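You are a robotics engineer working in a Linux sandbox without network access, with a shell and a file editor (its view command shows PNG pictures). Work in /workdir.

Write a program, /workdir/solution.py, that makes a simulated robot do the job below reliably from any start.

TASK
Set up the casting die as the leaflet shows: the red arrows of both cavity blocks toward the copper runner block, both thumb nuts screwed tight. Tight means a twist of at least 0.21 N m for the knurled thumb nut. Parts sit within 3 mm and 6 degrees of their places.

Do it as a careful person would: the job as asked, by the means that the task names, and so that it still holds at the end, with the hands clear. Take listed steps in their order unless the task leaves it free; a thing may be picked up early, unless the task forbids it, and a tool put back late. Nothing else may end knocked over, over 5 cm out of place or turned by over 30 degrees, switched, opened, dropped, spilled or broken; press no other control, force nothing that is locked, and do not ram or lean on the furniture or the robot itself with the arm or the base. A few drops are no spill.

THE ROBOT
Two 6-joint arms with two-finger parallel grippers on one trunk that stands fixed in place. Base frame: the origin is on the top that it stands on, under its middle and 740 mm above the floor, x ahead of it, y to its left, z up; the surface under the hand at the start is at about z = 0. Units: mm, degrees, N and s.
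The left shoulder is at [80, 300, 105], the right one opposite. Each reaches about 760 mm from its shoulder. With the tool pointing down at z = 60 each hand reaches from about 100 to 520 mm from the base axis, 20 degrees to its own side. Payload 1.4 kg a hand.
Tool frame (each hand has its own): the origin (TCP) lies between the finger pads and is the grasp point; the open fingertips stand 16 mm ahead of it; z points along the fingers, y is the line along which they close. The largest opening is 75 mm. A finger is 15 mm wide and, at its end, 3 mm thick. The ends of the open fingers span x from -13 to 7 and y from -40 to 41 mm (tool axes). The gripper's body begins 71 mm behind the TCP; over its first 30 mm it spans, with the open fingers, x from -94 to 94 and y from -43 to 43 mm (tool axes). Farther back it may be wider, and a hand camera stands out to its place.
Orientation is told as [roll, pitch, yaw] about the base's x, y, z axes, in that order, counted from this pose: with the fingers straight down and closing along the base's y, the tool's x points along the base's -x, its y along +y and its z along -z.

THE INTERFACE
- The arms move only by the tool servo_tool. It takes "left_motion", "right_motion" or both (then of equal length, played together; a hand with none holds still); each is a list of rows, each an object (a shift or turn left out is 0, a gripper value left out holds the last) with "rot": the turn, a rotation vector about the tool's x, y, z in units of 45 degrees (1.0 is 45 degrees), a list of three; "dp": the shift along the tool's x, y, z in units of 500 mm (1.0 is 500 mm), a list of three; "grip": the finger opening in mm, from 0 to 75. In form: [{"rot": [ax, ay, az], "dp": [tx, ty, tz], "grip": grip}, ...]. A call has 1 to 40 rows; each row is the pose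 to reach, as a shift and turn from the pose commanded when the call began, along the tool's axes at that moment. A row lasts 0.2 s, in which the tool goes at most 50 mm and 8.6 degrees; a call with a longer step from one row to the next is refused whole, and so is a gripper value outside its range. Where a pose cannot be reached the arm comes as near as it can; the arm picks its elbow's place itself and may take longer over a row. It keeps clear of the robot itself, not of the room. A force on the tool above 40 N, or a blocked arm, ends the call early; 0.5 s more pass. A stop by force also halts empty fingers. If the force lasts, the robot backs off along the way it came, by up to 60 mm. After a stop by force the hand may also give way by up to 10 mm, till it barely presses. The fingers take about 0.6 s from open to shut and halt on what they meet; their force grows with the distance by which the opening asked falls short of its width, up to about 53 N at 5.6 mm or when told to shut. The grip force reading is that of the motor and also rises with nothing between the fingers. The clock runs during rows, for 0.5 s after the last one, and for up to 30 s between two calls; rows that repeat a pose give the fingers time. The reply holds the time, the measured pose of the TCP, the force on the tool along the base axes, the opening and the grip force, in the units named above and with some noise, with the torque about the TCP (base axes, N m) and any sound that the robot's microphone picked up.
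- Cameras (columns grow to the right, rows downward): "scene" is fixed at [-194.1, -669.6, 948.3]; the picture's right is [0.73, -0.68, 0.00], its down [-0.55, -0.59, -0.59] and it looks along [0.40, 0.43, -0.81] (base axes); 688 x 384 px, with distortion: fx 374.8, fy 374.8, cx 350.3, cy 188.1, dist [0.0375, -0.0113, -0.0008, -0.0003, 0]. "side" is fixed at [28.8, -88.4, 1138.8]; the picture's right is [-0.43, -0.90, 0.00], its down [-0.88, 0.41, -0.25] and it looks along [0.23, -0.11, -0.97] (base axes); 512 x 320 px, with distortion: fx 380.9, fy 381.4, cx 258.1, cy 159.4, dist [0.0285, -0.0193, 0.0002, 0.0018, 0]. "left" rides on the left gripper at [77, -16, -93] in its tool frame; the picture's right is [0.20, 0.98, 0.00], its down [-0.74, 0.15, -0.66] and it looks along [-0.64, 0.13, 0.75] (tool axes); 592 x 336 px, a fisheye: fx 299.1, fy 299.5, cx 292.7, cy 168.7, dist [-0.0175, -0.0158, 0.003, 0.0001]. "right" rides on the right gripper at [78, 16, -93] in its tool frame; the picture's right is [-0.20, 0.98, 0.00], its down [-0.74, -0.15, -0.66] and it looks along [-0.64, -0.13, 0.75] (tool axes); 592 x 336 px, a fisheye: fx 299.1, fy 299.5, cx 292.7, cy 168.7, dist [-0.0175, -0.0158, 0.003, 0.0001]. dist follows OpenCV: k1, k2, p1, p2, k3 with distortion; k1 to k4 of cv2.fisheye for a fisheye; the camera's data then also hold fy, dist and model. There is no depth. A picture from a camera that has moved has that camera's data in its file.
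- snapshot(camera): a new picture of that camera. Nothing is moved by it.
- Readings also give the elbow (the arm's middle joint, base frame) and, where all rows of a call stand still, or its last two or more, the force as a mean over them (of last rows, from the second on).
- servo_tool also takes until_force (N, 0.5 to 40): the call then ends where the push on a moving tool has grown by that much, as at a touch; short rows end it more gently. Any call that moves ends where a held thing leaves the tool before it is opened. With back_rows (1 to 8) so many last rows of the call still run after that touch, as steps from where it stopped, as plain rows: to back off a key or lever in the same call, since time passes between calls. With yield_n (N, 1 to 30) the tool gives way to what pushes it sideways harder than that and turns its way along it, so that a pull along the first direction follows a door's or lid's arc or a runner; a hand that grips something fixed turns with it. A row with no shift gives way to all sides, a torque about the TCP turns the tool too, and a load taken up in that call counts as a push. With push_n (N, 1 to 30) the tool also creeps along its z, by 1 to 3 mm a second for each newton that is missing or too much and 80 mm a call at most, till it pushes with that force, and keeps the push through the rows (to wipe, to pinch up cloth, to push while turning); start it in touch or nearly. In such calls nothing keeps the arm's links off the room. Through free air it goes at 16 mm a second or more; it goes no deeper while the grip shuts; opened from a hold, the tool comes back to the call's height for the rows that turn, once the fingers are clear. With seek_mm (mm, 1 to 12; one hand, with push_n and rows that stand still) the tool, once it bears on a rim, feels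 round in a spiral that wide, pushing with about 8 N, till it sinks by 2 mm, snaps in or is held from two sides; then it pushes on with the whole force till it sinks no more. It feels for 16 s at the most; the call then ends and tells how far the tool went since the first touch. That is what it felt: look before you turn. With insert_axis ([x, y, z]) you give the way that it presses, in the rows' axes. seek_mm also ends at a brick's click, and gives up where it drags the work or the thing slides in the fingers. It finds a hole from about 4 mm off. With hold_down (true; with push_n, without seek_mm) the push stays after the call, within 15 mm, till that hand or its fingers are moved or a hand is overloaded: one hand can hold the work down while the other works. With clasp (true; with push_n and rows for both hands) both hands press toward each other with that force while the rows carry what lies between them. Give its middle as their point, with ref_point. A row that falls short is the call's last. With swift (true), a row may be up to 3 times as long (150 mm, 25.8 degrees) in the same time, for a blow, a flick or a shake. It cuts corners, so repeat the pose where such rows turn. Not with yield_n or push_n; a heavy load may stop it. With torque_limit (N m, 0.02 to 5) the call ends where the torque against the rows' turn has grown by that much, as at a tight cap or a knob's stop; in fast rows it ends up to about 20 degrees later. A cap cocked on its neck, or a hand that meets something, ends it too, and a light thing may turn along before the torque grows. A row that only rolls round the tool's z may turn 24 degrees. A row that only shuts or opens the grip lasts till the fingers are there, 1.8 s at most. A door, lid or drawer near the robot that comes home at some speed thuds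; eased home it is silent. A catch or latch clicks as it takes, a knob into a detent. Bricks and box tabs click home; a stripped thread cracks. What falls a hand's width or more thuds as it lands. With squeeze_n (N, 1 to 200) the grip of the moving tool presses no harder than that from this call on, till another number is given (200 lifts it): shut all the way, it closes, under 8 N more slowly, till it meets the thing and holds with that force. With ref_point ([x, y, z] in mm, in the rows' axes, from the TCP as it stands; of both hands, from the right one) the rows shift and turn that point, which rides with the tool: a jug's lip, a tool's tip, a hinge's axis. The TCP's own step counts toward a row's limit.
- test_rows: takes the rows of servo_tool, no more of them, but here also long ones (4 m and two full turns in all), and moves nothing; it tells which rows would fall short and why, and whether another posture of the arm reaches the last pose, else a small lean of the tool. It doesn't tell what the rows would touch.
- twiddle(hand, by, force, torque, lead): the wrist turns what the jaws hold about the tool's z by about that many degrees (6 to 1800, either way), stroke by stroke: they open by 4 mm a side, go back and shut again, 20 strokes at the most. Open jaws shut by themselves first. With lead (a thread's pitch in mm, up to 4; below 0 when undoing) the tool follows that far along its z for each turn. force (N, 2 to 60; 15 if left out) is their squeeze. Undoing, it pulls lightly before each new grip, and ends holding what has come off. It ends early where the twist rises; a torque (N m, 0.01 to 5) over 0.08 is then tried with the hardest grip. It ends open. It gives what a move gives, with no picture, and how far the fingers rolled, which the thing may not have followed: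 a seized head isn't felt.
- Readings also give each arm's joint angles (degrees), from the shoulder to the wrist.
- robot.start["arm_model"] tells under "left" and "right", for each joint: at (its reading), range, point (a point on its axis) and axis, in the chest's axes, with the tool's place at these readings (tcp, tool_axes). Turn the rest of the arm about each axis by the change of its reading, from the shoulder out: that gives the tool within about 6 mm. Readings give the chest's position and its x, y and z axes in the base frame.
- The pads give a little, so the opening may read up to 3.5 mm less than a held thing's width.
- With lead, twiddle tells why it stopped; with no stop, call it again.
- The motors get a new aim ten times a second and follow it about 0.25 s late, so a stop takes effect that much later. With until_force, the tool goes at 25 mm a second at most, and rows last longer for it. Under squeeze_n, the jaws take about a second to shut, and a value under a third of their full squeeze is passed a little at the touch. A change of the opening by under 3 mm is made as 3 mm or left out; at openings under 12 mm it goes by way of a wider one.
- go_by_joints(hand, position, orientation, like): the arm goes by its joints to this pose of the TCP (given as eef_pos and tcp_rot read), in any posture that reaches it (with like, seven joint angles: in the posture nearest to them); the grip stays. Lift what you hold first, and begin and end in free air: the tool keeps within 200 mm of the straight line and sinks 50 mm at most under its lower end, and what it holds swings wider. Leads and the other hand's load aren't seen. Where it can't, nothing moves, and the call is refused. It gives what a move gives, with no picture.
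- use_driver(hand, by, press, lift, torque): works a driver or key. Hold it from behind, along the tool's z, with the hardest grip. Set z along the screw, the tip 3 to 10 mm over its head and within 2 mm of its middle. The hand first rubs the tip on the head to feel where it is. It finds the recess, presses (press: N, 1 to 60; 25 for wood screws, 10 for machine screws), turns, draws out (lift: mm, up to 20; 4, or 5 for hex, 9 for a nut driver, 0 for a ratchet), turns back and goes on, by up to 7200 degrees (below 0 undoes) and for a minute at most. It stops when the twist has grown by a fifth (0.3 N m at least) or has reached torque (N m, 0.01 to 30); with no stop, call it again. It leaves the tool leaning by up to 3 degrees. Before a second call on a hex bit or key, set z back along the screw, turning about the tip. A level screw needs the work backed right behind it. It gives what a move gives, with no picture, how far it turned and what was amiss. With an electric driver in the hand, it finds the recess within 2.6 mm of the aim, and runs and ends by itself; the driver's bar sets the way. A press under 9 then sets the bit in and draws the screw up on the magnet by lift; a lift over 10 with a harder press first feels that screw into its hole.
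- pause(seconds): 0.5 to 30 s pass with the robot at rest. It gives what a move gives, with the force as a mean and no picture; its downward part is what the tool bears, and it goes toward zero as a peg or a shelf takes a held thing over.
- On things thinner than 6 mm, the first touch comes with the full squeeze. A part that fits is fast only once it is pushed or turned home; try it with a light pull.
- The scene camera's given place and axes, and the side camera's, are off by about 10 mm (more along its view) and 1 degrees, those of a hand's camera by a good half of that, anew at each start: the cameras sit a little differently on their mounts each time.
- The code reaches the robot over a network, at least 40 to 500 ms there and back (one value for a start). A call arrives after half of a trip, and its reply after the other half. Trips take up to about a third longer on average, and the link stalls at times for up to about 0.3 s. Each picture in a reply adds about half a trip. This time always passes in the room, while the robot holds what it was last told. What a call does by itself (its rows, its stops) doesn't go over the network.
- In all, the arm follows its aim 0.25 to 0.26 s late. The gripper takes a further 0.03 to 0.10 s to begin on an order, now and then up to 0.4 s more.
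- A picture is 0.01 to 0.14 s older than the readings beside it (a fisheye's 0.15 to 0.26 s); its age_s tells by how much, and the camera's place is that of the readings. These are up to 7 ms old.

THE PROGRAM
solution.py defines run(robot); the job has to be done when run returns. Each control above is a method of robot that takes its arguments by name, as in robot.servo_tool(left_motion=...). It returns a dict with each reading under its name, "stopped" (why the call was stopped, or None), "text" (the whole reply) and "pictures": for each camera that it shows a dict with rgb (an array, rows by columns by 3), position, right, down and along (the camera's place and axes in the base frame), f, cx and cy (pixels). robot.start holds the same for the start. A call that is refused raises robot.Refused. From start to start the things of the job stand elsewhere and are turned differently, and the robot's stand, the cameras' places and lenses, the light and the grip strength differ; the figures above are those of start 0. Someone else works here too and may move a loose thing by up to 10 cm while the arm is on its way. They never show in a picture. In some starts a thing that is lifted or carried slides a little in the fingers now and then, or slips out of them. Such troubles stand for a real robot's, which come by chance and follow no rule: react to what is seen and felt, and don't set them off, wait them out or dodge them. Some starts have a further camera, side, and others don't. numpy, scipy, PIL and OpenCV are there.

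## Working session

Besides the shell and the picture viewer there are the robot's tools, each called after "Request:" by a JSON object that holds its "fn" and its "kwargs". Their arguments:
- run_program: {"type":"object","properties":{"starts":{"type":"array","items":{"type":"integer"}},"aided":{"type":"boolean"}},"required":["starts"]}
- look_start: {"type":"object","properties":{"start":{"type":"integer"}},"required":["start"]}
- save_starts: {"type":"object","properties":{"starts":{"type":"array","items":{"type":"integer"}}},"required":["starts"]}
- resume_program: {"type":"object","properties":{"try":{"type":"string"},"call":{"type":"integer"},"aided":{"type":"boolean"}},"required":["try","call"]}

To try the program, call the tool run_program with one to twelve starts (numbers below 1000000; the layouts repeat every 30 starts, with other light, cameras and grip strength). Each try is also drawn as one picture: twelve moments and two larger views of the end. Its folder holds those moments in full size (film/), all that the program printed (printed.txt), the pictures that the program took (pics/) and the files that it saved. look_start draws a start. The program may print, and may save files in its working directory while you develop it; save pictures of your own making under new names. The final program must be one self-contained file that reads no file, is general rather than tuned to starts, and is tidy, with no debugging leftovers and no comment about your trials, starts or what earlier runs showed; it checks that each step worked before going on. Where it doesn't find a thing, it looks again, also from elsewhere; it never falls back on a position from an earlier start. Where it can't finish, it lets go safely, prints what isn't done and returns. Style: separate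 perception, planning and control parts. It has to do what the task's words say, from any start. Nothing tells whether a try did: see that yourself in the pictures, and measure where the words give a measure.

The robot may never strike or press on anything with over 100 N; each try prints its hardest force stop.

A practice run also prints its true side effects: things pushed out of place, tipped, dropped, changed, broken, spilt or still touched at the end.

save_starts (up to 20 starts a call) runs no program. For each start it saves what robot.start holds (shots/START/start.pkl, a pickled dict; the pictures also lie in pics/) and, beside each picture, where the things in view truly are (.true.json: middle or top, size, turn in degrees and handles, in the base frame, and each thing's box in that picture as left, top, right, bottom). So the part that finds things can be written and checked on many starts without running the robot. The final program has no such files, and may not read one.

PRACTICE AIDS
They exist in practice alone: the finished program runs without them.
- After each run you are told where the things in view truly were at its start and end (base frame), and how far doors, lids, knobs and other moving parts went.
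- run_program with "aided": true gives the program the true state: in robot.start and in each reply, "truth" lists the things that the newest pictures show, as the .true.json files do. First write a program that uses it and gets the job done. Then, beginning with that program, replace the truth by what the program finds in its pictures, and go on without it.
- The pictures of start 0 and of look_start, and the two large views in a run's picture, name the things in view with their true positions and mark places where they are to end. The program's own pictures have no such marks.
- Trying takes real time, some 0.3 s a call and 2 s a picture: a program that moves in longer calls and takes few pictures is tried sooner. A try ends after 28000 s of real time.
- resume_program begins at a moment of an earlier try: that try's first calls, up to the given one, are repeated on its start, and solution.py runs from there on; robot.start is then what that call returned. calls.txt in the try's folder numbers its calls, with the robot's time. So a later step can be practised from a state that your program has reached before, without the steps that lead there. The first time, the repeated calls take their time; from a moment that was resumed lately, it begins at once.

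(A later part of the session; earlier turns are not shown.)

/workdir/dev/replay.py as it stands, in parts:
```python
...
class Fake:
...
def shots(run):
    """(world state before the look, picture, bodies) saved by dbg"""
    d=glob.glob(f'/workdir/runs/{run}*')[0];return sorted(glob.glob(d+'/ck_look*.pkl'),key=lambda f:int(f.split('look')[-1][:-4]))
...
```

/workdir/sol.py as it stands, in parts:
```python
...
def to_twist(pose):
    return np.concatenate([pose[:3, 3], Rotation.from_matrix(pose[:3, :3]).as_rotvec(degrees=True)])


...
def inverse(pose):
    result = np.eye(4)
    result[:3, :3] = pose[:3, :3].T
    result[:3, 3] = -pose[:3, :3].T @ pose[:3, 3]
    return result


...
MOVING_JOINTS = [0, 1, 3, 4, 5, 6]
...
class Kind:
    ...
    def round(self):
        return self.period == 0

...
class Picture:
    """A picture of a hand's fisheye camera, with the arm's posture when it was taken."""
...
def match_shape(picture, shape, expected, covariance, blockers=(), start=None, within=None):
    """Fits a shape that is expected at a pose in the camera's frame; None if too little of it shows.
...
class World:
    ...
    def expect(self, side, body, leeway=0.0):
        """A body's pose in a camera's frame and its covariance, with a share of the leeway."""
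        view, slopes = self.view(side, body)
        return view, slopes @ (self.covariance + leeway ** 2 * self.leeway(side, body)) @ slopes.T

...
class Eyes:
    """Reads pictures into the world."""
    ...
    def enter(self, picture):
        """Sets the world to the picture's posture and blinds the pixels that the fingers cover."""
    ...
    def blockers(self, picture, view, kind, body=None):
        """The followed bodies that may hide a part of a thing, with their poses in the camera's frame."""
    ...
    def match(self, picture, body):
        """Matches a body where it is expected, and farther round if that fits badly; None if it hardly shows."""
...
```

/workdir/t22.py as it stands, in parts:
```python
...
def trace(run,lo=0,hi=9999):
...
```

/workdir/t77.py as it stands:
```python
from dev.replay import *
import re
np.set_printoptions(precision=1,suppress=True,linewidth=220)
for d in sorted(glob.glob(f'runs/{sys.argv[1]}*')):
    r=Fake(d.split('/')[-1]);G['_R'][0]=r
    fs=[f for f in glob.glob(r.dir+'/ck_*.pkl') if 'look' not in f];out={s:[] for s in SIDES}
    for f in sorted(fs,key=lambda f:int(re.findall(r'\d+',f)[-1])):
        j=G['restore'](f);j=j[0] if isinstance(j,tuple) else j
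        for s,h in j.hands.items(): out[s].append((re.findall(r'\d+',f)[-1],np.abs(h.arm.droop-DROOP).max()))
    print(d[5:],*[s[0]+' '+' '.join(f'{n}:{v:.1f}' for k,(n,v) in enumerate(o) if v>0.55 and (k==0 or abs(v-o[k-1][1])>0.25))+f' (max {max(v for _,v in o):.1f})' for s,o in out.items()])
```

```bash
cd /workdir && python3 t77.py 047 | head -14; grep -h "TIGHT" runs/047*/trace.txt | awk '{printf $3" "}'; echo; grep -n "TAKE\|TROUBLE\|attempt\|PUT\|READ\|SHORT" runs/047_start130/trace.txt | cut -c1-120 | head -70
```

```text
047_start121 l 1092:0.6 (max 0.6) r  (max 0.2)
047_start122 l  (max 0.3) r  (max 0.3)
047_start123 l  (max 0.3) r  (max 0.5)
047_start125 l  (max 0.0) r  (max 0.5)
047_start127 l  (max 0.4) r  (max 0.1)
047_start130 l  (max 0.3) r  (max 0.2)
047_start131 l  (max 0.4) r  (max 0.3)
047_start134 l  (max 0.0) r  (max 0.4)
047_start138 l  (max 0.2) r  (max 0.5)
047_start141 l  (max 0.4) r  (max 0.5)
047_start142 l  (max 0.3) r  (max 0.4)
047_start149 l  (max 0.3) r  (max 0.3)
0.34 0.38 0.33 0.35 0.38 0.46 0.33 0.45 0.33 0.49 0.37 0.48 0.41 0.38 0.41 0.36 0.42 0.37 0.54 0.41 0.33 0.47 0.38 0.36 0.4 0.33 0.53 0.38 0.45 0.33 
1:322 TAKE copper runner block left pitch 10 tilt 0  cost 8.1 5.6 seat [292.8 236.4 -0.1]
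12:  attempt False [8.0 5.0]
20:  attempt False [8.0 -5.0]
27:  attempt False [0.0 0.0]
34:  attempt False [0.0 0.0]
42:  attempt False [8.0 5.0]
49:  attempt False [8.0 -5.0]
57:  attempt False [0.0 0.0]
64:  attempt False [0.0 0.0]
65:472 TROUBLE the copper runner block doesn't go in
68:  488 PUT True [230.0 100.0 0.0] 0
69:679 TAKE copper runner block right pitch 20 tilt 0  cost 7.0 2.8 seat [229.5 98.6 -0.0]
83:  attempt False [-8.0 5.0]
94:  attempt False [-8.0 -5.0]
104:  attempt False [8.0 5.0]
112:  attempt False [8.0 -5.0]
123:  attempt False [-8.0 5.0]
134:  attempt False [-8.0 -5.0]
144:  attempt False [8.0 5.0]
153:  attempt False [8.0 -5.0]
154:872 TROUBLE the copper runner block doesn't go in
157:  886 PUT True [290.0 -340.0 0.0] 0
158:924 TAKE copper runner block right pitch 10 tilt 0  cost 4.9 2.8 seat [291.3 -340.5 -0.0]
171:  attempt True [8.0 5.0]
173:1119 TAKE cavity block right pitch 0 tilt 0  cost 7.0 4.7 seat [361.5 -430.6 -0.1]
186:  attempt True [0.0 5.0]
188:1222 TAKE cavity block right pitch 0 tilt 0  cost 13.3 7.7 seat [140.3 21.9 -0.0]
200:  attempt True [0.0 5.0]
202:1400 TAKE slot core right pitch 20 tilt 0  cost 10.8 7.5 seat [378.6 -302.3 0.1]
204:1402 TROUBLE the slot core isn't where it was
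205:  1408 READ 3 False [('slot core', '[378.2 -302.0 9.5]', 0)]
206:1420 TAKE slot core right pitch 20 tilt 0  cost 10.4 7.1 seat [378.2 -302.0 0.0]
217:  attempt True [-4.0 10.0]
219:1537 TAKE slot core left pitch 37 tilt 0  cost 18.2 8.1 seat [-2.6 224.0 0.0]
221:1559 TROUBLE the slot core isn't where it was
222:  1577 READ 2 False [('slot core', '[-59.5 282.0 9.5]', 0)]
223:1650 TAKE slot core left pitch 30 tilt 0  cost 11.8 8.2 seat [-59.5 282.0 0.0]
236:  attempt True [-4.0 10.0]
238:1867 TAKE cover block left pitch 10 tilt 0  cost 8.7 5.0 seat [345.4 129.2 0.1]
248:  attempt True [-3.5 0.0]
250:1954 TAKE cover block right pitch 30 tilt 0  cost 14.5 4.8 seat [3.5 -112.7 0.1]
251:  1962 SHORT row 27: the arm would meet the robot's body; short by 4.0 mm and 2.0 degrees
252:1962 TROUBLE the right arm fell short of a pose
253:1962 TAKE cover block right pitch 20 tilt 0  cost 15.4 4.6 seat [3.5 -112.7 0.1]
262:  attempt True [-3.5 0.0]
264:2042 TAKE guide pillar right pitch 0 tilt 0  cost 4.9 2.5 seat [198.7 -620.1 3.5]
276:  attempt True [-0.0 -10.0]
278:2090 TAKE guide pillar right pitch 0 tilt 0  cost 7.9 5.5 seat [149.9 -631.3 3.6]
290:  attempt True [-10.0 0.0]
292:2203 TAKE clamp plate right pitch 0 tilt 0  cost 6.8 3.6 seat [321.7 -90.5 0.3]
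306:  attempt True [0.0 9.0]
308:2373 TAKE sprue bush right pitch 0 tilt 0  cost 8.8 5.0 seat [251.0 -650.1 -0.1]
321:  attempt True [-5.7 5.7]
323:2419 TAKE pouring cone right pitch 0 tilt 0  cost 3.6 1.9 seat [243.7 -442.4 -0.1]
335:  attempt True [-4.2 4.2]
337:2680 TAKE thick washer right pitch 0 tilt 0  cost 7.7 4.7 seat [22.0 -499.7 -0.0]
349:  attempt True [8.5 -8.5]
351:2764 TAKE thick washer right pitch 0 tilt 0  cost 9.2 5.8 seat [210.7 10.1 -0.1]
364:  attempt True [-8.5 8.5]
366:2833 TAKE thumb nut right pitch 0 tilt 0  cost 6.1 2.6 seat [303.2 -523.6 0.1]
378:  attempt True [-0.0 -10.0]
395:3067 TAKE thumb nut right pitch 37 tilt 0  cost 17.9 3.8 relay [-68.0 -52.8 -0.0]
401:  3103 PUT True [290.0 -240.0 0.0] 0
402:3106 TAKE thumb nut right pitch 0 tilt 0  cost 6.0 3.4 seat [290.7 -241.6 -0.0]
413:  attempt True [0.0 10.0]
```

```bash
cd /workdir && sed -n '1,28p;69,104p;158,172p' runs/047_start130/trace.txt | cut -c1-130; cat t24.py
```

```text
322 TAKE copper runner block left pitch 10 tilt 0  cost 8.1 5.6 seat [292.8 236.4 -0.1]
  327 look 2 / 2 0.64/1.00   gap 47.9 w 0.0
  330 look 2 / 2 0.62/1.00   gap 47.9 w 0.0
  333 look 2 / 2 0.62/1.00   gap 47.9 w 0.0
  341 look 4 / 4 0.67/0.70 0.65/0.89  [-3.6 5.1 48.3 1.5 0.8 -0.3] gap 27.9 w 5.0
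  348 look 4 / 4 0.67/0.70 0.70/0.84  [-3.1 -2.3 20.1 -4.9 7.9 -0.1] gap 27.9 w 5.7
    350 stage [-4.0 -2.3 11.2 -5.1 8.7 -0.2] [0.9 0.9 -6.0]
    352 stage [0.1 2.0 7.8 -4.6 8.0 -0.2] [2.3 -3.1 -3.7]
    354 stage [-2.4 -2.3 9.3 -1.7 8.8 0.2] [-0.3 -0.8 -4.5]
    356 stage [1.7 -0.3 6.7 -1.3 7.9 0.4] [0.2 -0.9 -3.0]
    358 stage [10.4 -0.4 5.7 -0.1 -1.1 0.2] [-0.2 4.9 -4.6]
  attempt False [8.0 5.0]
  363 look 3 / 3 0.66/0.70 0.71/0.87  [-3.9 3.3 20.0 4.9 8.1 -0.4] gap 27.9 w 5.4
  366 look 3 / 3 0.67/0.69 0.72/0.87  [-3.0 2.2 21.6 5.0 8.1 -0.1] gap 27.9 w 5.4
    368 stage [-2.9 0.7 10.6 4.9 8.3 -0.3] [-0.2 -0.4 -4.8]
    370 stage [1.1 -0.9 7.5 5.0 7.6 0.0] [-2.1 -1.0 -4.7]
    372 stage [-1.0 0.8 5.2 0.9 8.1 -0.0] [0.0 -1.5 -3.9]
    374 stage [0.8 -0.5 3.3 0.9 7.7 -0.2] [0.1 -3.8 -3.1]
    376 stage [11.0 1.0 5.3 0.7 -1.1 0.4] [-1.1 7.1 -5.1]
  attempt False [8.0 -5.0]
  381 look 4 / 4 0.73/0.69 0.70/0.83  [1.5 -2.3 23.7 -0.1 0.3 -0.1] gap 27.9 w 5.3
    383 stage [2.4 -2.3 10.6 -0.1 0.2 0.0] [-0.1 0.8 -5.4]
    385 stage [-0.5 8.3 10.8 1.5 0.3 -0.6] [-1.6 4.7 -5.1]
    387 stage [-1.9 0.8 11.6 0.2 1.0 -0.2] [-0.9 -5.0 -1.1]
    389 stage [-11.4 3.3 11.5 0.3 2.3 -0.5] [0.3 -1.5 -0.3]
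    391 stage [-10.7 1.4 11.9 0.2 3.0 -0.5] [-1.1 1.5 -1.6]
  attempt False [0.0 0.0]
  396 look 4 / 4 0.72/0.68 0.69/0.83  [2.1 3.1 23.0 0.2 0.2 -0.0] gap 27.9 w 5.3
679 TAKE copper runner block right pitch 20 tilt 0  cost 7.0 2.8 seat [229.5 98.6 -0.0]
  684 look 5 / 5 0.40/1.00   gap 47.9 w 0.0
  687 look 5 / 5 0.40/1.00   gap 47.9 w 0.0
  690 look 4 / 5 0.40/1.00 MISS  gap 47.9 w 0.0
  693 look 4 / 4 0.42/1.00   gap 47.9 w 0.0
  701 look 5 / 5 0.59/0.56 0.65/0.82  [-1.0 0.5 36.7 0.8 -0.0 -0.0] gap 27.9 w 5.0
  708 look 5 / 5 0.61/0.56 0.62/0.82  [2.2 -2.0 22.4 -5.2 -7.8 -0.3] gap 27.9 w 5.1
    710 stage [1.3 0.1 9.8 -4.9 -8.2 0.1] [0.4 -1.0 -4.9]
    712 stage [-0.6 1.0 8.3 -4.7 -7.5 0.3] [2.2 0.5 -4.7]
    714 stage [1.3 0.1 2.8 -0.8 -7.8 0.3] [-0.1 -0.5 -5.0]
    716 stage [-0.3 -0.1 1.7 -0.8 -7.3 -0.0] [1.5 2.5 -3.4]
    718 stage [-1.0 -0.7 -0.5 0.1 0.1 -0.0] [-1.6 -0.1 -4.6]
    720 stage [-0.6 -0.9 -0.7 0.1 0.2 -0.2] [0.6 0.5 -1.0]
  721 look 5 / 5 0.59/0.44 0.70/0.83  [-0.5 -6.6 1.5 -9.2 -0.1 -0.3] gap 27.9 w 5.1
  attempt False [-8.0 5.0]
  726 look 5 / 5 0.45/0.56 0.63/0.74  [2.3 7.8 20.4 11.5 -7.2 0.8] gap 27.9 w 4.9
  729 look 5 / 5 0.52/0.56 0.66/0.76  [2.5 4.1 22.6 7.7 -8.3 -0.3] gap 27.9 w 4.8
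  732 look 5 / 5 0.54/0.56 0.64/0.76  [2.6 2.9 22.9 5.5 -8.2 -0.1] gap 27.9 w 4.7
    734 stage [1.3 2.8 10.7 5.0 -8.2 -0.1] [-1.2 -0.4 -3.8]
    736 stage [-0.7 -0.4 7.2 4.8 -7.4 0.0] [-2.6 0.0 -4.0]
    738 stage [1.6 0.8 2.9 1.2 -7.9 0.1] [1.3 0.8 -3.8]
    740 stage [-0.7 -0.8 2.0 0.9 -7.2 -0.2] [-0.1 2.1 -3.7]
    742 stage [-0.8 -0.6 -1.3 -0.1 0.3 -0.1] [-1.5 0.3 -4.7]
    744 stage [-0.0 -0.2 -1.5 -0.3 0.2 0.1] [-0.5 -1.6 -1.6]
  745 look 5 / 5 0.58/0.44 0.68/0.83  [-0.3 -6.3 1.7 -8.6 -0.2 -0.2] gap 27.9 w 4.7
  attempt False [-8.0 -5.0]
  750 look 5 / 5 0.55/0.56 0.68/0.81  [-2.9 3.4 19.4 4.7 9.1 -1.0] gap 27.9 w 4.8
  754 look 5 / 5 0.51/0.56 0.65/0.86  [-1.4 -2.1 22.4 -5.1 8.2 0.3] gap 27.9 w 4.7
    756 stage [-1.1 -0.9 10.2 -4.9 7.9 0.2] [0.7 0.2 -3.7]
    758 stage [2.0 3.1 9.2 -4.2 8.0 -0.2] [-0.1 0.0 -4.7]
    760 stage [-0.2 2.1 4.0 -0.2 8.3 -0.3] [-0.5 0.1 -5.0]
    762 stage [1.3 2.8 2.2 -0.6 8.1 -0.4] [0.7 -0.8 -3.1]
    764 stage [1.0 2.1 0.1 0.5 -0.2 -0.2] [-0.3 0.3 -4.0]
    766 stage [0.4 1.8 -0.3 0.6 0.0 -0.4] [-0.9 1.2 -1.2]
  767 look 5 / 5 0.57/0.61 0.68/0.81  [0.6 1.6 5.0 -1.7 1.1 -1.2] gap 27.9 w 4.7
  attempt False [8.0 5.0]
924 TAKE copper runner block right pitch 10 tilt 0  cost 4.9 2.8 seat [291.3 -340.5 -0.0]
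  926 look 4 / 4 0.42/1.00   gap 47.9 w 0.0
  928 look 4 / 4 0.42/1.00   gap 47.9 w 0.0
  931 look 5 / 5 0.45/1.00   gap 47.9 w 0.0
  937 look 5 / 5 0.64/0.56 0.61/0.86  [-0.2 1.6 37.0 -0.3 0.0 -0.2] gap 27.9 w 5.0
  944 look 5 / 5 0.55/0.56 0.65/0.86  [-2.1 -1.8 22.2 -5.0 8.0 0.0] gap 27.9 w 5.2
    946 stage [-2.4 -0.8 9.6 -5.0 7.9 -0.1] [-0.5 -0.2 -4.3]
    948 stage [0.6 -0.2 8.1 -4.9 8.2 -0.1] [1.2 1.0 -4.2]
    950 stage [-1.3 -0.6 2.3 -0.9 8.6 -0.1] [-0.6 1.1 -4.7]
    952 stage [0.1 -0.2 2.4 -1.0 8.4 -0.2] [1.3 -0.1 -3.9]
    954 stage [0.3 -0.7 -0.9 -0.4 0.1 -0.1] [-1.9 -1.0 -4.9]
    956 stage [-0.4 -1.1 -1.1 -0.1 0.2 0.0] [-0.5 -0.3 -1.8]
  957 look 5 / 5 0.62/0.44 0.65/0.84  [-0.0 -0.9 -1.1 -0.2 0.2 0.1] gap 27.9 w 5.2
  attempt True [8.0 5.0]
  963 look 5 / 5 0.58/0.83  [0.4 -0.2 -0.2 0.1 0.1 -0.3] gap 37.7 w 0.0
from dev.replay import *
ims=[]
for arg in sys.argv[1:]:
    run,n=arg.split(':')[:2];W,E,p,bodies=shot(run,int(n));b=bodies[0];m=E.match(p,b);v,c=W.expect(p.side,b);bl=E.blockers(p,v,b.kind,b)
    print(arg,b.kind.name,m and (round(m.support,2),round(m.seen,2),m.count,to_twist(inverse(v)@m.view),W.make_room_for(p.side,b,m)),np.sqrt(np.diag(c)))
    im=show(p,[(b.kind.shape,v,(0,0,255),bl)]+([(b.kind.shape,m.view,(0,255,0),bl)] if m else []),scale=1 if ':f' in arg else 5,crop=':f' not in arg)
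    if ':r' in arg: im=show(p,[(b.kind.shape,v,(0,0,255),bl)],scale=5) if 0 else im
    s=min(1,520/max(im.shape[:2]));ims.append(cv2.resize(im,None,fx=s,fy=s,interpolation=cv2.INTER_AREA))
H=max(len(x) for x in ims);ims=[np.pad(x,((0,H-len(x)),(0,520-x.shape[1]),(0,0))) for x in ims]
montage(ims,'v/f.png',min(3,len(ims)),1)
```

```bash
cd /workdir && python3 t24.py 047_start130:684 047_start130:693 047_start130:708 047_start130:721 047_start130:745 047_start130:767 | cut -c1-200
```

```text
047_start130:684 copper runner block (np.float64(0.43), 1.0, 151, array([-0.18, -0.44, -0.  ,  0.  ,  0.01,  0.39]), True) [1.68 1.69 0.58 0.17 0.17 1.54]
047_start130:693 copper runner block (np.float64(0.44), 1.0, 151, array([-0.35,  1.  , -0.11,  0.06,  0.19, -0.25]), True) [0.3  0.25 0.26 0.13 0.13 0.32]
047_start130:708 copper runner block (np.float64(0.63), 0.56, 84, array([-0.09, -0.14, -0.17, -0.22,  0.79, -0.5 ]), True) [0.2  0.19 0.37 0.31 0.36 0.44]
047_start130:721 copper runner block (np.float64(0.6), 0.44, 58, array([ 0.02, -6.39,  2.54, -9.91, -0.37, -0.27]), True) [0.17 0.14 0.26 0.23 0.29 0.35]
047_start130:745 copper runner block (np.float64(0.48), 0.45, 68, array([-0.  , -0.  , -0.05,  0.02,  0.  , -0.02]), True) [0.19 0.16 0.31 0.28 0.3  0.3 ]
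047_start130:767 copper runner block (np.float64(0.43), 0.51, 77, array([ 0.01,  0.  ,  0.02, -0.04,  0.07,  0.03]), True) [0.23 0.25 0.31 0.33 0.4  0.38]
```

View /workdir/v/f.png

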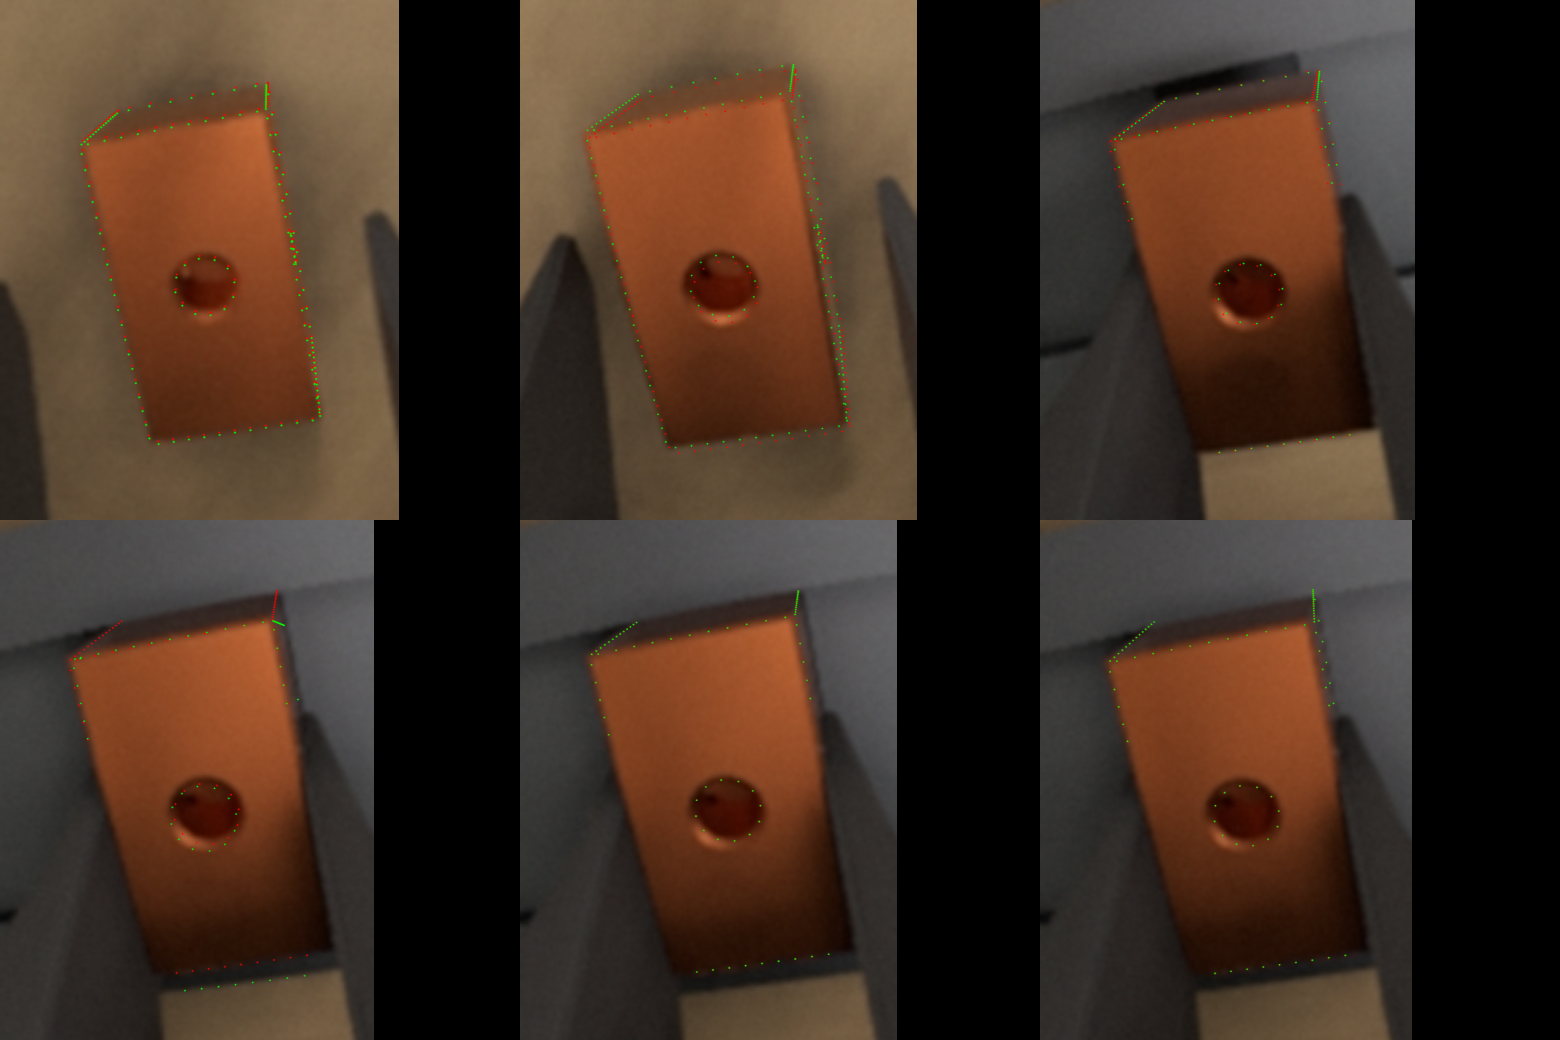

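```bash
cd /workdir && cat > t80.py <<'E'
# held-body looks: expected vs leeway match
from dev.replay import *
import zlib
def one(run):
    r=Fake(run);out=[]
    for f in shots(run):
        n=int(f.split('look')[-1][:-4]);G['_R'][0]=r
        try: W,side,posture,gap,bodies=G['restore'](f)
        except Exception as e: continue
        if not bodies or bodies[0].parent!=side: continue
        p=r.log[n-1-r.first][2]['pictures'][side];p=Picture({**p,'rgb':cv2.imdecode(p['rgb'],1)},side,posture,gap);E=Eyes(W);E.enter(p);b=bodies[0];ms=[]
        for lee in (0,.9):
            v,c=W.expect(side,b,lee);m=match_shape(p,b.kind.shape,v,c,E.blockers(p,v,b.kind,b));ms.append(m)
            if m and m.support>.66: break
        if len(ms)==2 and ms[0] and ms[1] and ms[1].support>ms[0].support+.08:
            out.append(f"{run}:{n} {b.kind.name[-8:]} {ms[0].support:.2f} {ms[1].support:.2f} n{ms[0].count}/{ms[1].count} "+str(to_twist(inverse(ms[0].view)@ms[1].view).round(1))+f" sd{np.sqrt(np.diag(W.expect(side,b)[1])).max():.1f}")
        else: out.append(None)
    return run,out
if __name__=='__main__':
    from multiprocessing import Pool
    runs=[os.path.basename(d) for a in sys.argv[1:] for d in sorted(glob.glob(f'runs/{a}*'))]
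    for run,o in Pool(2).imap(one,runs):
        print(run,len(o));[print('  ',x,flush=True) for x in o if x]
E
time OMP_NUM_THREADS=1 python3 t80.py 047 045 > t80.out; cat t80.out | cut -c1-110 | head -120
```

```text
047_start121 44
   047_start121:881 er block 0.63 0.73 n152/155 [ 0.2 -0.  -0.2 -0.4  1.3 -0.1] sd0.3
   047_start121:962 e pillar 0.55 0.64 n39/39 [ 0.4 -0.2  1.  -0.5  0.   0. ] sd2.4
047_start122 59
   047_start122:1869 e pillar 0.45 0.75 n31/30 [ 1.2 -0.3 -3.6  2.9 -0.7 -0. ] sd0.9
   047_start122:1871 e pillar 0.60 0.70 n28/27 [ 0.2 -0.4 -1.8  1.   0.2 -0. ] sd1.2
   047_start122:2388 k washer 0.51 0.63 n20/19 [-0.6  0.6 -1.5  3.5  3.8 -0. ] sd0.7
   047_start122:2442 humb nut 0.65 0.74 n47/48 [-0.  -0.3 -0.2 -0.5  0.  -0. ] sd0.7
047_start123 54
   047_start123:636 lot core 0.60 0.75 n30/30 [ 0.1 -0.  -0.7 -0.1 -1.  -0.3] sd0.4
   047_start123:1652 er block 0.64 0.81 n126/125 [-0.   0.1 -0.7  0.2  1.2 -0.1] sd0.4
   047_start123:2347 humb nut 0.56 0.70 n47/47 [-0.   0.3 -0.9  0.6 -0.1 -0. ] sd0.7
047_start125 66
   047_start125:1159 er block 0.64 0.72 n150/150 [-0.3  0.3 -0.5  0.8 -0.3 -0.5] sd0.5
   047_start125:1277 e pillar 0.25 0.45 n14/17 [ 3.7  2.6  0.1  2.1 -3.   0.1] sd1.0
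   047_start125:1282 e pillar 0.49 0.69 n29/30 [-1.2 -0.8 -1.6 -0.3  0.5 -0. ] sd1.0
   047_start125:1293 e pillar 0.53 0.62 n41/41 [-0.7 -0.5 -1.2 -0.2  0.2 -0. ] sd1.0
   047_start125:1329 e pillar 0.23 0.36 n14/18 [ 5.6  3.7  0.7  2.9 -4.8  0.2] sd0.9
   047_start125:1352 e pillar 0.51 0.60 n38/38 [ 0.4  0.8  1.2  0.6  0.6 -0. ] sd0.9
   047_start125:1762 k washer 0.45 0.60 n34/37 [-0.7  0.2 -3.8  0.8  0.5  0. ] sd1.8
   047_start125:1782 k washer 0.59 0.68 n29/27 [ 0.1 -0.2 -1.3 -0.3 -0.5 -0. ] sd1.0
047_start127 77
   047_start127:1908 k washer 0.52 0.61 n37/35 [  3.    0.   -2.6  -0.  -11.1   0. ] sd1.4
   047_start127:1911 k washer 0.56 0.64 n36/36 [ 0.6  0.1 -0.8  0.1 -3.1 -0. ] sd1.5
   047_start127:1965 k washer 0.43 0.54 n36/30 [ 0.6  0.  -0.9 -0.  -3.9  0. ] sd0.8
   047_start127:1977 k washer 0.41 0.56 n35/35 [-0.6  0.1  0.7 -0.   1.1 -0. ] sd0.8
   047_start127:1983 k washer 0.47 0.61 n35/35 [-0.6  0.1  0.4 -0.1  1.7 -0. ] sd0.8
   047_start127:2001 k washer 0.17 0.70 n33/31 [-1.1  0.2  0.7 -0.3 -1.6 -0.1] sd0.8
047_start130 93
   047_start130:708 er block 0.53 0.63 n85/84 [-0.1 -0.1 -0.2 -0.1  0.8 -0.4] sd0.4
   047_start130:721 er block 0.48 0.60 n72/58 [ 0.  -6.4  2.5 -9.9 -0.4 -0.2] sd0.4
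   047_start130:726 er block 0.31 0.53 n63/85 [-0.3  6.3 -2.2  8.7  0.6  0. ] sd1.6
   047_start130:729 er block 0.44 0.52 n84/85 [ 0.1  1.5 -0.5  2.7 -0.2 -0.1] sd1.1
   047_start130:754 er block 0.51 0.64 n85/83 [ 0.2 -7.2 -4.8 -9.2  0.1  0.2] sd0.6
   047_start130:772 er block 0.39 0.53 n83/84 [ 0.1  2.5 -3.2  4.  -0.1  0.4] sd0.6
   047_start130:809 er block 0.47 0.64 n68/71 [ 0.2 -2.   2.3 -3.4 -0.1 -0.7] sd0.3
   047_start130:814 er block 0.43 0.59 n78/81 [-0.3  1.8  2.9 -4.6 -0.  -0. ] sd0.7
   047_start130:820 er block 0.49 0.58 n84/83 [ 0.1 -1.9 -1.6 -2.2 -0.8  0.8] sd0.3
   047_start130:833 er block 0.47 0.63 n69/77 [-0.2 -1.7  3.7 -3.   0.9 -0.5] sd0.3
   047_start130:838 er block 0.39 0.55 n77/78 [ 0.1  2.7 -2.8  4.2 -0.3  0.8] sd0.4
   047_start130:854 er block 0.41 0.58 n67/67 [ 0.  -3.   1.1 -4.8  0.1  0. ] sd0.5
   047_start130:881 er block 0.44 0.53 n84/83 [ 0.1 -2.9 -1.2 -4.9 -0.3  0.2] sd0.2
   047_start130:1131 ty block 0.47 0.59 n138/140 [-2.8  0.3 -3.1  0.   2.5 -0.2] sd2.5
   047_start130:1991 er block 0.46 0.59 n150/150 [ 0.3  0.  -0.8  0.1 -1.3  0.1] sd0.6
   047_start130:2061 e pillar 0.39 0.55 n41/41 [ 1.4 -0.7 -2.4  0.5 -0.2 -0. ] sd0.9
   047_start130:2073 e pillar 0.47 0.64 n17/20 [-0.9  1.1  1.8 -0.1 -0.4 -0. ] sd0.8
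   047_start130:2809 k washer 0.43 0.66 n24/18 [ 0.  -0.1  0.3  4.2  1.  -0. ] sd0.7
047_start131 30
047_start134 59
   047_start134:425 ty block 0.19 0.74 n128/126 [-0.2 -0.  -6.3 -0.1 -0.9 -0.1] sd0.3
   047_start134:1677 humb nut 0.54 0.67 n48/47 [-0.1  0.4 -0.2  1.   0.2  0. ] sd0.7
047_start138 56
   047_start138:2297 ing cone 0.57 0.66 n94/94 [-1.5  1.7  0.8  2.4  2.3 -0. ] sd0.7
   047_start138:2522 k washer 0.54 0.68 n38/41 [ 0.1 -0.1 -0.8  2.2  2.4  0. ] sd0.7
047_start141 65
   047_start141:1014 e pillar 0.34 0.56 n37/38 [ 0.6 -0.4  1.1 -0.6 -1.3 -0. ] sd1.0
047_start142 71
   047_start142:1386 er block 0.64 0.75 n112/112 [-0.1  0.1 -0.6  0.1  1.5  0.1] sd0.3
   047_start142:1561 e pillar 0.58 0.67 n41/41 [ 1.1  0.3 -2.1  0.2  1.4 -0. ] sd0.9
   047_start142:1566 e pillar 0.63 0.84 n17/17 [-2.2 -0.1  0.9 -0.   1.4 -0. ] sd0.8
   047_start142:2302 k washer 0.53 0.62 n28/19 [-0.6 -0.   0.1 -0.   1.8 -0. ] sd0.8
047_start149 65
   047_start149:1164 lot core 0.57 0.65 n59/59 [-0.   1.   0.2  2.1  0.   0. ] sd0.6
   047_start149:1491 e pillar 0.46 0.62 n40/40 [ 1.8  0.6 -3.7  0.5  1.6 -0. ] sd1.0
   047_start149:1493 e pillar 0.58 0.66 n39/38 [ 0.6 -0.1 -1.4 -0.3  0.4 -0. ] sd1.2
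   047_start149:1498 e pillar 0.50 0.62 n15/17 [-4.8 -0.1  0.4  0.1  4.1 -0. ] sd1.2
   047_start149:1592 e pillar 0.44 0.55 n39/42 [ 0.9  0.3 -3.4  1.   2.2 -0. ] sd1.0
   047_start149:1597 e pillar 0.58 0.71 n15/15 [-1.3  0.1  0.6 -0.1  0.7 -0. ] sd0.9
045_start100 74
   045_start100:206 er block 0.50 0.60 n84/83 [ 0.  -4.5 -3.  -6.1  0.4  0.1] sd2.5
   045_start100:216 er block 0.47 0.58 n83/83 [-0.1 -0.4 -0.8 -0.1  0.8 -0.1] sd0.5
   045_start100:312 er block 0.48 0.59 n83/84 [-0.1 -0.2 -1.3 -0.2  1.1 -0.5] sd0.2
   045_start100:315 er block 0.54 0.64 n83/84 [-0.1 -0.1 -1.2 -0.   0.9 -0.5] sd0.2
   045_start100:359 er block 0.42 0.57 n83/84 [ 0.1  4.4  4.8  5.5 -0.9  0.1] sd0.2
   045_start100:1793 k washer 0.50 0.74 n24/15 [ 0.  -0.4 -0.4 -0.8 -0.  -0. ] sd0.8
   045_start100:1856 k washer 0.45 0.59 n24/17 [-0.1  0.3  0.2  1.9  0.4 -0. ] sd0.8
045_start103 53
   045_start103:304 ty block 0.66 0.74 n130/123 [ 0.9  0.3  0.9  0.3 -0.5  0.2] sd0.4
   045_start103:792 e pillar 0.46 0.56 n21/21 [-0.1  0.3  0.6  1.2  0.4 -0. ] sd1.3
   045_start103:1109 k washer 0.58 0.69 n37/37 [ 0.   0.1 -0.3 -0.7  1.3 -0. ] sd1.3
   045_start103:1159 k washer 0.52 0.68 n25/17 [ 0.3  0.2 -0.8  0.4 -0.4  0. ] sd0.7
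045_start108 57
   045_start108:1381 k washer 0.55 0.65 n35/33 [ 0.9  1.  -3.5  4.1 -2.   0. ] sd2.2
   045_start108:1531 k washer 0.63 0.71 n41/41 [-0.2  0.3 -0.5  1.9  1.7 -0. ] sd0.8
   045_start108:1535 k washer 0.63 0.71 n41/41 [-0.1  0.2 -0.3  1.4  1.3 -0. ] sd0.7
   045_start108:1545 k washer 0.54 0.63 n33/34 [ 0.7 -0.7 -0.   1.3  0.9 -0. ] sd0.7
045_start109 61
   045_start109:790 e pillar 0.43 0.52 n39/38 [ 0.5 -0.  -0.9  0.3  0.1  0. ] sd1.0
   045_start109:896 mp plate 0.32 0.81 n112/113 [ 0.3 -0.1 -0.2 -0.1 -2.4  0.2] sd0.4
   045_start109:907 mp plate 0.65 0.81 n112/113 [-0.1 -0.   0.   0.   0.5  0. ] sd0.4
045_start112 53
   045_start112:876 e pillar 0.46 0.59 n49/47 [ 0.7 -2.1  0.7 -3.5 -1.1 -0. ] sd1.4
045_start113 58
   045_start113:698 lot core 0.61 0.70 n53/67 [-0.  -1.3  1.6 -6.   0.1 -0.1] sd0.5
   045_start113:1431 er block 0.56 0.64 n142/144 [-0.  -0.   0.4  0.  -1.8  0. ] sd0.4
   045_start113:1435 er block 0.58 0.68 n145/143 [-0.1 -0.  -0.2 -0.1  2.1 -0.1] sd0.4
   045_start113:1438 er block 0.61 0.72 n123/122 [ 0.2  0.1 -0.2  0.2 -1.9  0.2] sd0.4
   045_start113:1972 k washer 0.57 0.65 n31/32 [-0.5  0.  -1.5  1.3  1.6  0. ] sd2.2
045_start115 60
   045_start115:1253 e pillar 0.43 0.54 n19/19 [-0.  -0.6  1.5  2.5 -0.9  0. ] sd0.9
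045_start118 56
   045_start118:129 er block 0.62 0.71 n72/73 [ 0.  -0.9 -1.2 -1.9 -0.  -0. ] sd0.4
   045_start118:919 e pillar 0.58 0.68 n49/49 [ 0.3 -0.4 -0.3 -1.   1.3  0. ] sd0.9
   045_start118:928 e pillar 0.46 0.54 n22/21 [ 2.   0.7  1.4 -0.3  1.7  0. ] sd0.8
   045_start118:1337 k washer 0.41 0.64 n40/37 [ 0.6 -0.7 -4.2 -3.1 -1.8 -0. ] sd2.2
   045_start118:1357 k washer 0.64 0.74 n26/26 [-0.4  0.8 -1.5  3.7  2.2 -0. ] sd0.9
045_start119 63
   045_start119:1422 k washer 0.57 0.67 n26/17 [ 0.1 -0.4 -0.5 -0.4 -0.1  0. ] sd0.8
045_start124 55
   045_start124:236 er block 0.47 0.62 n69/67 [-0.1  0.6 -0.6  1.2  0.2 -0.2] sd0.2
   045_start124:777 er block 0.64 0.73 n121/122 [ 0.1  0.1  0.5  0.  -0.5  0.2] sd0.3
   045_start124:841 e pillar 0.33 0.46 n33/34 [ 0.4 -0.8 -2.   0.5  0.5  0. ] sd2.2
   045_start124:852 e pillar 0.54 0.65 n17/18 [-1.8  3.1  1.1  2.3  1.2 -0. ] sd0.9
   045_start124:893 e pillar 0.47 0.59 n15/15 [-3.2  0.7  1.2  0.4  2.1 -0. ] sd0.8
045_start92 75
   045_start92:694 lot core 0.60 0.76 n52/53 [ 0.4  0.1  0.1  0.4 -1.8 -0. ] sd0.5
   045_start92:1089 e pillar 0.58 0.66 n19/17 [ 0.3 -3.6 -0.7 -2.7 -0.4 -0. ] sd0.9
   045_start92:1128 e pillar 0.50 0.64 n27/25 [ 1.  -3.7 -0.6 -3.1 -0.8  0. ] sd1.0
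   045_start92:1130 e pillar 0.53 0.78 n27/26 [ 0.8 -1.2 -1.7  0.2 -0.4 -0. ] sd0.9
   045_start92:1132 e pillar 0.51 0.77 n27/28 [ 0.7 -1.  -1.7  0.4 -0.3 -0. ] sd0.9
real	0m25.127s
user	0m41.916s
sys	0m1.966s
```

```bash
cd /workdir && python3 t75.py 047_start130 left 346 392 | cut -c1-170 | head -40; cat t75.py
```

```text
347 39 joints [ 85.   34.8  75.5  58.8 103.8 -93. ] joints-cmd [-0.2  2.5  0.9  1.5 -2.8  0.2] F [0.0, -5.1, -4.7] None 
350 9 joints [ 85.1  34.6  78.2  55.5 104.  -93.1] joints-cmd [-0.1  1.8  1.4  1.  -2.7 -0. ] F [0.9, 0.9, -6.0] None 
352 10 joints [ 85.5  34.4  79.   55.8 103.6 -92.7] joints-cmd [-0.5  1.3  1.  -0.5  0.1 -0.1] F [2.3, -3.1, -3.7] None 
354 16 joints [ 83.7  34.3  78.   56.  100.2 -93.9] joints-cmd [ 0.1  1.5  1.1  1.4 -1.7  0.4] F [-0.3, -0.8, -4.5] None 
356 10 joints [ 83.8  34.4  78.2  56.9 100.  -93.6] joints-cmd [ 0.1  1.   0.2 -1.7 -0.7  0.1] F [0.2, -0.9, -3.0] None 
358 31 joints [ 83.5  42.7  63.6  72.2  99.7 -94.2] joints-cmd [-0.1 -0.1  2.  -0.4 -1.2 -0.2] F [-0.2, 4.9, -4.6] None 
360 9 joints [ 83.6  43.3  58.5  74.8  99.6 -94.4] joints-cmd [-0.   1.4  2.2 -0.7 -2.2 -0.1] F [-0.2, 1.3, -5.2] None 
362 39 joints [ 81.3  35.1  72.3  62.1  93.5 -96.1] joints-cmd [-0.   2.3  1.5  0.9 -1.3  0. ] F [0.5, -2.7, -4.7] None 
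365 20 joints [ 81.2  35.1  71.9  62.7  93.4 -95.9] joints-cmd [ 0.1  2.3  1.1  1.3 -1.5  0.2] F [-1.0, 4.1, -6.7] None 
368 9 joints [ 81.   35.   74.6  59.7  93.4 -96.2] joints-cmd [-0.2  1.9  1.3  1.2 -1.5 -0.2] F [-0.2, -0.4, -4.8] None 
370 10 joints [ 80.8  35.1  75.1  60.   93.4 -96.2] joints-cmd [ 0.6  1.6  0.8  0.4 -3.  -0.1] F [-2.1, -1.0, -4.7] None 
372 14 joints [ 82.9  34.8  77.3  57.2  97.6 -94.6] joints-cmd [ 0.   2.   1.1  1.6 -1.9  0.1] F [0.0, -1.5, -3.9] None 
374 10 joints [ 82.7  34.8  77.6  57.2  97.6 -94.9] joints-cmd [ 0.3  1.3  0.3 -2.2 -1.9 -0.5] F [0.1, -3.8, -3.1] None 
376 31 joints [ 83.3  42.7  63.4  72.4  99.  -94.2] joints-cmd [-0.2 -0.2  1.8 -0.3 -1.8 -0.2] F [-1.1, 7.1, -5.1] None 
378 9 joints [ 83.7  43.4  59.2  74.8  99.3 -94.3] joints-cmd [-0.2  1.5  2.9 -0.9 -2.4 -0.3] F [0.4, 3.0, -5.2] None 
380 20 joints [ 83.6  43.2  58.4  75.4  99.7 -94.4] joints-cmd [-0.   1.8  1.1  0.1 -2.  -0.1] F [0.2, 2.5, -5.7] None 
383 9 joints [ 83.6  43.2  61.5  72.4  99.7 -94.3] joints-cmd [-0.   1.7  1.3  0.1 -2.  -0.1] F [-0.1, 0.8, -5.4] None 
385 10 joints [ 84.3  43.6  60.3  73.3  98.1 -94.1] joints-cmd [-0.3  0.8  0.9  0.4 -0.3 -0.1] F [-1.6, 4.7, -5.1] None 
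387 6 joints [ 83.9  43.3  61.1  72.1  99.3 -94.1] joints-cmd [ 0.1  1.5  0.1  0.9 -2.4 -0. ] F [-0.9, -5.0, -1.1] None 
389 10 joints [ 84.2  44.   59.8  71.3  99.  -94.1] joints-cmd [-0.1  1.2 -0.5  2.3 -0.8  0.3] F [0.3, -1.5, -0.3] None 
391 5 joints [ 84.   43.   61.7  69.7  99.  -94.3] joints-cmd [-0.   0.1  0.6 -0.1 -1.5 -0.2] F [-1.1, 1.5, -1.6] None 
from dev.replay import *
np.set_printoptions(precision=1,suppress=True,linewidth=220)
run,side,a,b=sys.argv[1:5];r=Fake(run);G['_R'][0]=r
ch=Chain(r.start,side)
cmd=None
for i,(n,k,o) in enumerate(r.log[:int(b)]):
    if isinstance(o,str): continue
    if n=='go_by_joints' and k['hand']==side:
        cmd=shift(*k['position']);cmd[:3,:3]=Rotation.from_euler('xyz',k['orientation'],degrees=True).as_matrix();cmd=cmd@TOOL_DOWN
    if n=='servo_tool' and side+'_motion' in k:
        row=k[side+'_motion'][-1];cmd=cmd@from_twist(np.r_[np.array(row['dp'])*500,np.array(row['rot'])*45])
        j=np.array(o[side+'_joint angles'])[MOVING_JOINTS];c=ch.solve(cmd,j,margin=-20)
        if i+1>=int(a): print(i+1,len(k[side+'_motion']),'joints',j,'joints-cmd',j-c if c is not None else None,'F',o[side+'_contact_force'],o['stopped'],'SHORT'*('out of reach' in o['text']))
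```

```bash
cd /workdir && cat > t81.py <<'E'
from dev.replay import *
import re,collections
rows=[]
for d in sorted(glob.glob('runs/04[2-9]*')):
    if not os.path.exists(d+'/trace.txt') or not os.path.exists(d+'/log.pkl'): continue
    r=Fake(os.path.basename(d));n=0;first=False
    for l in open(d+'/trace.txt'):
        m=re.match(r'\s*(\d+) ',l)
        if m: n=int(m[1])
        m=re.match(r'\d+ TAKE (.*) (left|right) pitch (\d+).*cost (\S+) (\S+)',l)
        if m: kind,side,pitch,strain=m[1],m[2],int(m[3]),float(m[5]);first=True
        if 'attempt' in l and first:
            first=False;o=r.log[n-1-r.first][2]
            j=np.array(o[side+'_joint angles'])[MOVING_JOINTS];rows.append((kind,'True' in l,j[2],strain,os.path.basename(d),n,pitch))
for lo,hi in ((0,55),(55,62),(62,70),(70,80),(80,95),(95,110),(110,125),(125,180)):
    x=[r for r in rows if lo<=r[2]<hi];print(lo,hi,len(x),sum(not r[1] for r in x),[(r[0][:6],r[4][4:],r[3]) for r in x if not r[1]])
for lo,hi in ((0,3),(3,4),(4,5),(5,6),(6,8),(8,30)):
    x=[r for r in rows if lo<=r[3]<hi];print('strain',lo,hi,len(x),sum(not r[1] for r in x))
E
python3 t81.py | cut -c1-420
```

```text
Traceback (most recent call last):
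  File "/workdir/t81.py", line 14, in <module>
    j=np.array(o[side+'_joint angles'])[MOVING_JOINTS];rows.append((kind,'True' in l,j[2],strain,os.path.basename(d),n,pitch))
               ~^^^^^^^^^^^^^^^^^^^^^^
KeyError: 'left_joint angles'
```

```bash
cd /workdir && grep -n "TAKE thick washer" -A400 runs/047_start127/trace.txt | grep -v "stage" | cut -c1-125 | sed -n '1,200p' | awk '/TAKE thumb/{exit} {print}' | sed -n '1,70p'
```

```text
179:1877 TAKE thick washer left pitch 20 tilt 0  cost 14.0 6.4 seat [115.6 401.0 -0.0]
180-  1884 look 1 / 1 0.46/1.00   gap 40.0 w 0.0
181-  1887 look 1 / 1 0.46/1.00   gap 40.0 w 0.0
182-  1890 look 1 / 1 0.43/1.00   gap 40.0 w 0.0
183-  1900 look 5 / 5 0.52/0.64 0.58/0.14  [1.2 -0.4 49.8 -0.2 -0.4 0.1] gap 18.6 w 0.2
184-  1908 look 2 / 2 0.61/0.65 -  [4.6 -0.3 37.2 -0.3 2.6 -0.0] gap 18.6 w 0.2
185-  1911 look 2 / 2 0.64/0.65 -  [3.1 0.2 38.9 -0.0 9.5 -0.1] gap 18.6 w 0.3
191-  1923 look 2 / 2 0.45/0.67 -  [1.9 -0.3 19.0 -1.1 -0.1 0.6] gap 18.6 w 0.3
192-  attempt False [12.0 -0.0]
193-  1929 look 3 / 3 0.49/0.64 -  [1.7 -1.4 37.3 8.4 8.3 -0.2] gap 18.6 w 0.3
199-  1941 look 2 / 2 0.46/0.67 -  [2.1 -0.4 20.0 -1.3 0.0 0.5] gap 18.6 w 0.3
200-  attempt False [8.5 -8.5]
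201-  1947 look 2 / 2 0.45/0.67 -  [2.0 1.4 38.8 -8.8 8.2 -0.1] gap 18.6 w 0.3
207-  1959 look 2 / 2 0.48/0.67 -  [-0.1 -1.1 20.8 -1.6 0.5 0.3] gap 18.6 w 0.3
208-  attempt False [8.5 8.5]
209-  1965 look 3 / 3 0.53/0.62 -  [0.1 -1.5 38.8 11.7 -0.4 -0.2] gap 18.6 w 0.3
215-  1977 look 2 / 2 0.56/0.65 -  [-0.5 1.2 22.8 -0.4 1.4 0.9] gap 18.3 w 0.3
216-  attempt False [-0.0 -12.0]
217-  1983 look 1 / 2 0.61/0.65 -  [2.2 -0.9 43.1 -0.7 12.5 0.2] gap 18.3 w 0.3
218-  1986 look 2 / 2 0.51/0.64 -  [2.5 -1.2 42.3 -0.2 12.3 0.3] gap 18.3 w 0.3
219-  1989 look 1 / 2 0.51/0.64 -  [2.5 -1.1 42.1 -0.2 12.2 0.2] gap 18.3 w 0.3
225-  2001 look 2 / 3 0.70/0.58 -  [1.7 0.4 18.1 -1.5 -2.1 -0.0] gap 17.4 w 0.3
226-  attempt False [12.0 -0.0]
227-  2007 look 3 / 3 0.63/0.60 -  [1.0 -1.5 37.4 8.0 8.2 -0.4] gap 17.4 w 0.3
233-  2019 look 2 / 2 0.65/0.60 -  [-0.5 -1.5 21.8 -1.0 1.1 0.7] gap 17.4 w 0.3
234-  attempt False [8.5 -8.5]
235-  2025 look 2 / 2 0.60/0.60 -  [2.0 4.2 38.9 -8.1 8.2 -0.1] gap 17.4 w 0.3
236-  2028 look 2 / 2 0.57/0.60 -  [1.9 3.3 39.0 -7.9 8.2 0.3] gap 17.4 w 0.3
237-  2031 look 2 / 2 0.59/0.60 -  [1.9 3.4 39.2 -7.8 8.4 0.2] gap 17.4 w 0.3
243-  2043 look 2 / 3 0.68/0.58 -  [5.1 2.3 17.7 -0.7 -0.9 0.6] gap 17.4 w 0.3
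244-  attempt False [8.5 8.5]
245-  2049 look 4 / 4 0.56/0.58 0.48/0.10  [-1.3 -3.0 36.3 11.9 0.3 -0.3] gap 17.4 w 0.3
246-  2052 look 4 / 4 0.55/0.58 0.50/0.12  [-0.6 -2.4 37.4 11.7 0.2 -0.4] gap 17.4 w 0.3
252-  2064 look 2 / 2 0.67/0.58 -  [1.9 -0.2 21.4 -1.5 0.5 0.2] gap 17.4 w 0.3
253-  attempt False [-0.0 -12.0]
254-2064 TROUBLE the thick washer doesn't go in
255-  2074 look 4 / 4 0.81/0.58   gap 17.4 w 0.3
256-  2082 look 4 / 4 0.55/1.00   gap 27.3 w 0.0
257-  2082 PUT True [170.0 150.0 0.0] 0
258:2180 TAKE thick washer left pitch 10 tilt 0  cost 8.3 5.2 seat [169.3 147.7 -0.0]
259-  2186 look 4 / 4 0.47/1.00   gap 39.4 w 0.0
260-  2189 look 4 / 4 0.50/1.00   gap 39.4 w 0.0
261-  2192 look 5 / 5 0.43/1.00   gap 39.4 w 0.0
262-  2195 look 5 / 5 0.44/1.00   gap 39.4 w 0.0
263-  2203 look 3 / 3 0.69/0.59 0.62/0.13  [-3.6 0.0 47.2 -0.4 1.5 0.4] gap 18.6 w 0.2
264-  2208 look 4 / 4 0.58/0.59 0.70/0.12  [1.7 0.7 37.2 0.3 11.9 0.1] gap 18.6 w 0.3
270-  2215 look 3 / 3 0.60/0.47 0.58/0.12  [0.2 0.3 0.6 0.0 0.1 -0.0] gap 18.6 w 0.3
271-  attempt True [12.0 -0.0]
272-  2219 look 4 / 4 0.64/0.90  [0.1 0.3 -0.0 0.0 0.0 150.0] gap 28.5 w 0.0
273:2258 TAKE thick washer left pitch 37 tilt 0  cost 15.4 5.9 seat [136.2 -255.0 -0.0]
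274-  2263 look 1 / 1 0.75/1.00   gap 39.4 w 0.0
275-  2266 look 1 / 1 0.75/1.00   gap 39.4 w 0.0
276-  2269 look 1 / 1 0.76/1.00   gap 39.4 w 0.0
277-  2272 look 1 / 1 0.74/1.00   gap 39.4 w 0.0
278-  2280 look 4 / 4 0.57/0.64 0.58/0.14  [2.6 -3.2 50.1 -0.7 -0.5 -0.3] gap 18.3 w 0.2
279-  2288 look 3 / 3 0.61/0.64 0.56/0.12  [1.6 0.5 39.7 0.5 12.2 0.2] gap 18.3 w 0.2
285-  2300 look 3 / 3 0.67/0.47 0.58/0.15  [-0.5 -0.6 -2.3 0.0 0.5 -0.3] gap 18.3 w 0.2
286-  attempt True [12.0 -0.0]
287-  2306 look 4 / 5 0.63/0.93  [-0.5 -0.5 -0.0 0.0 -0.0 -165.0] gap 28.2 w 0.0
```

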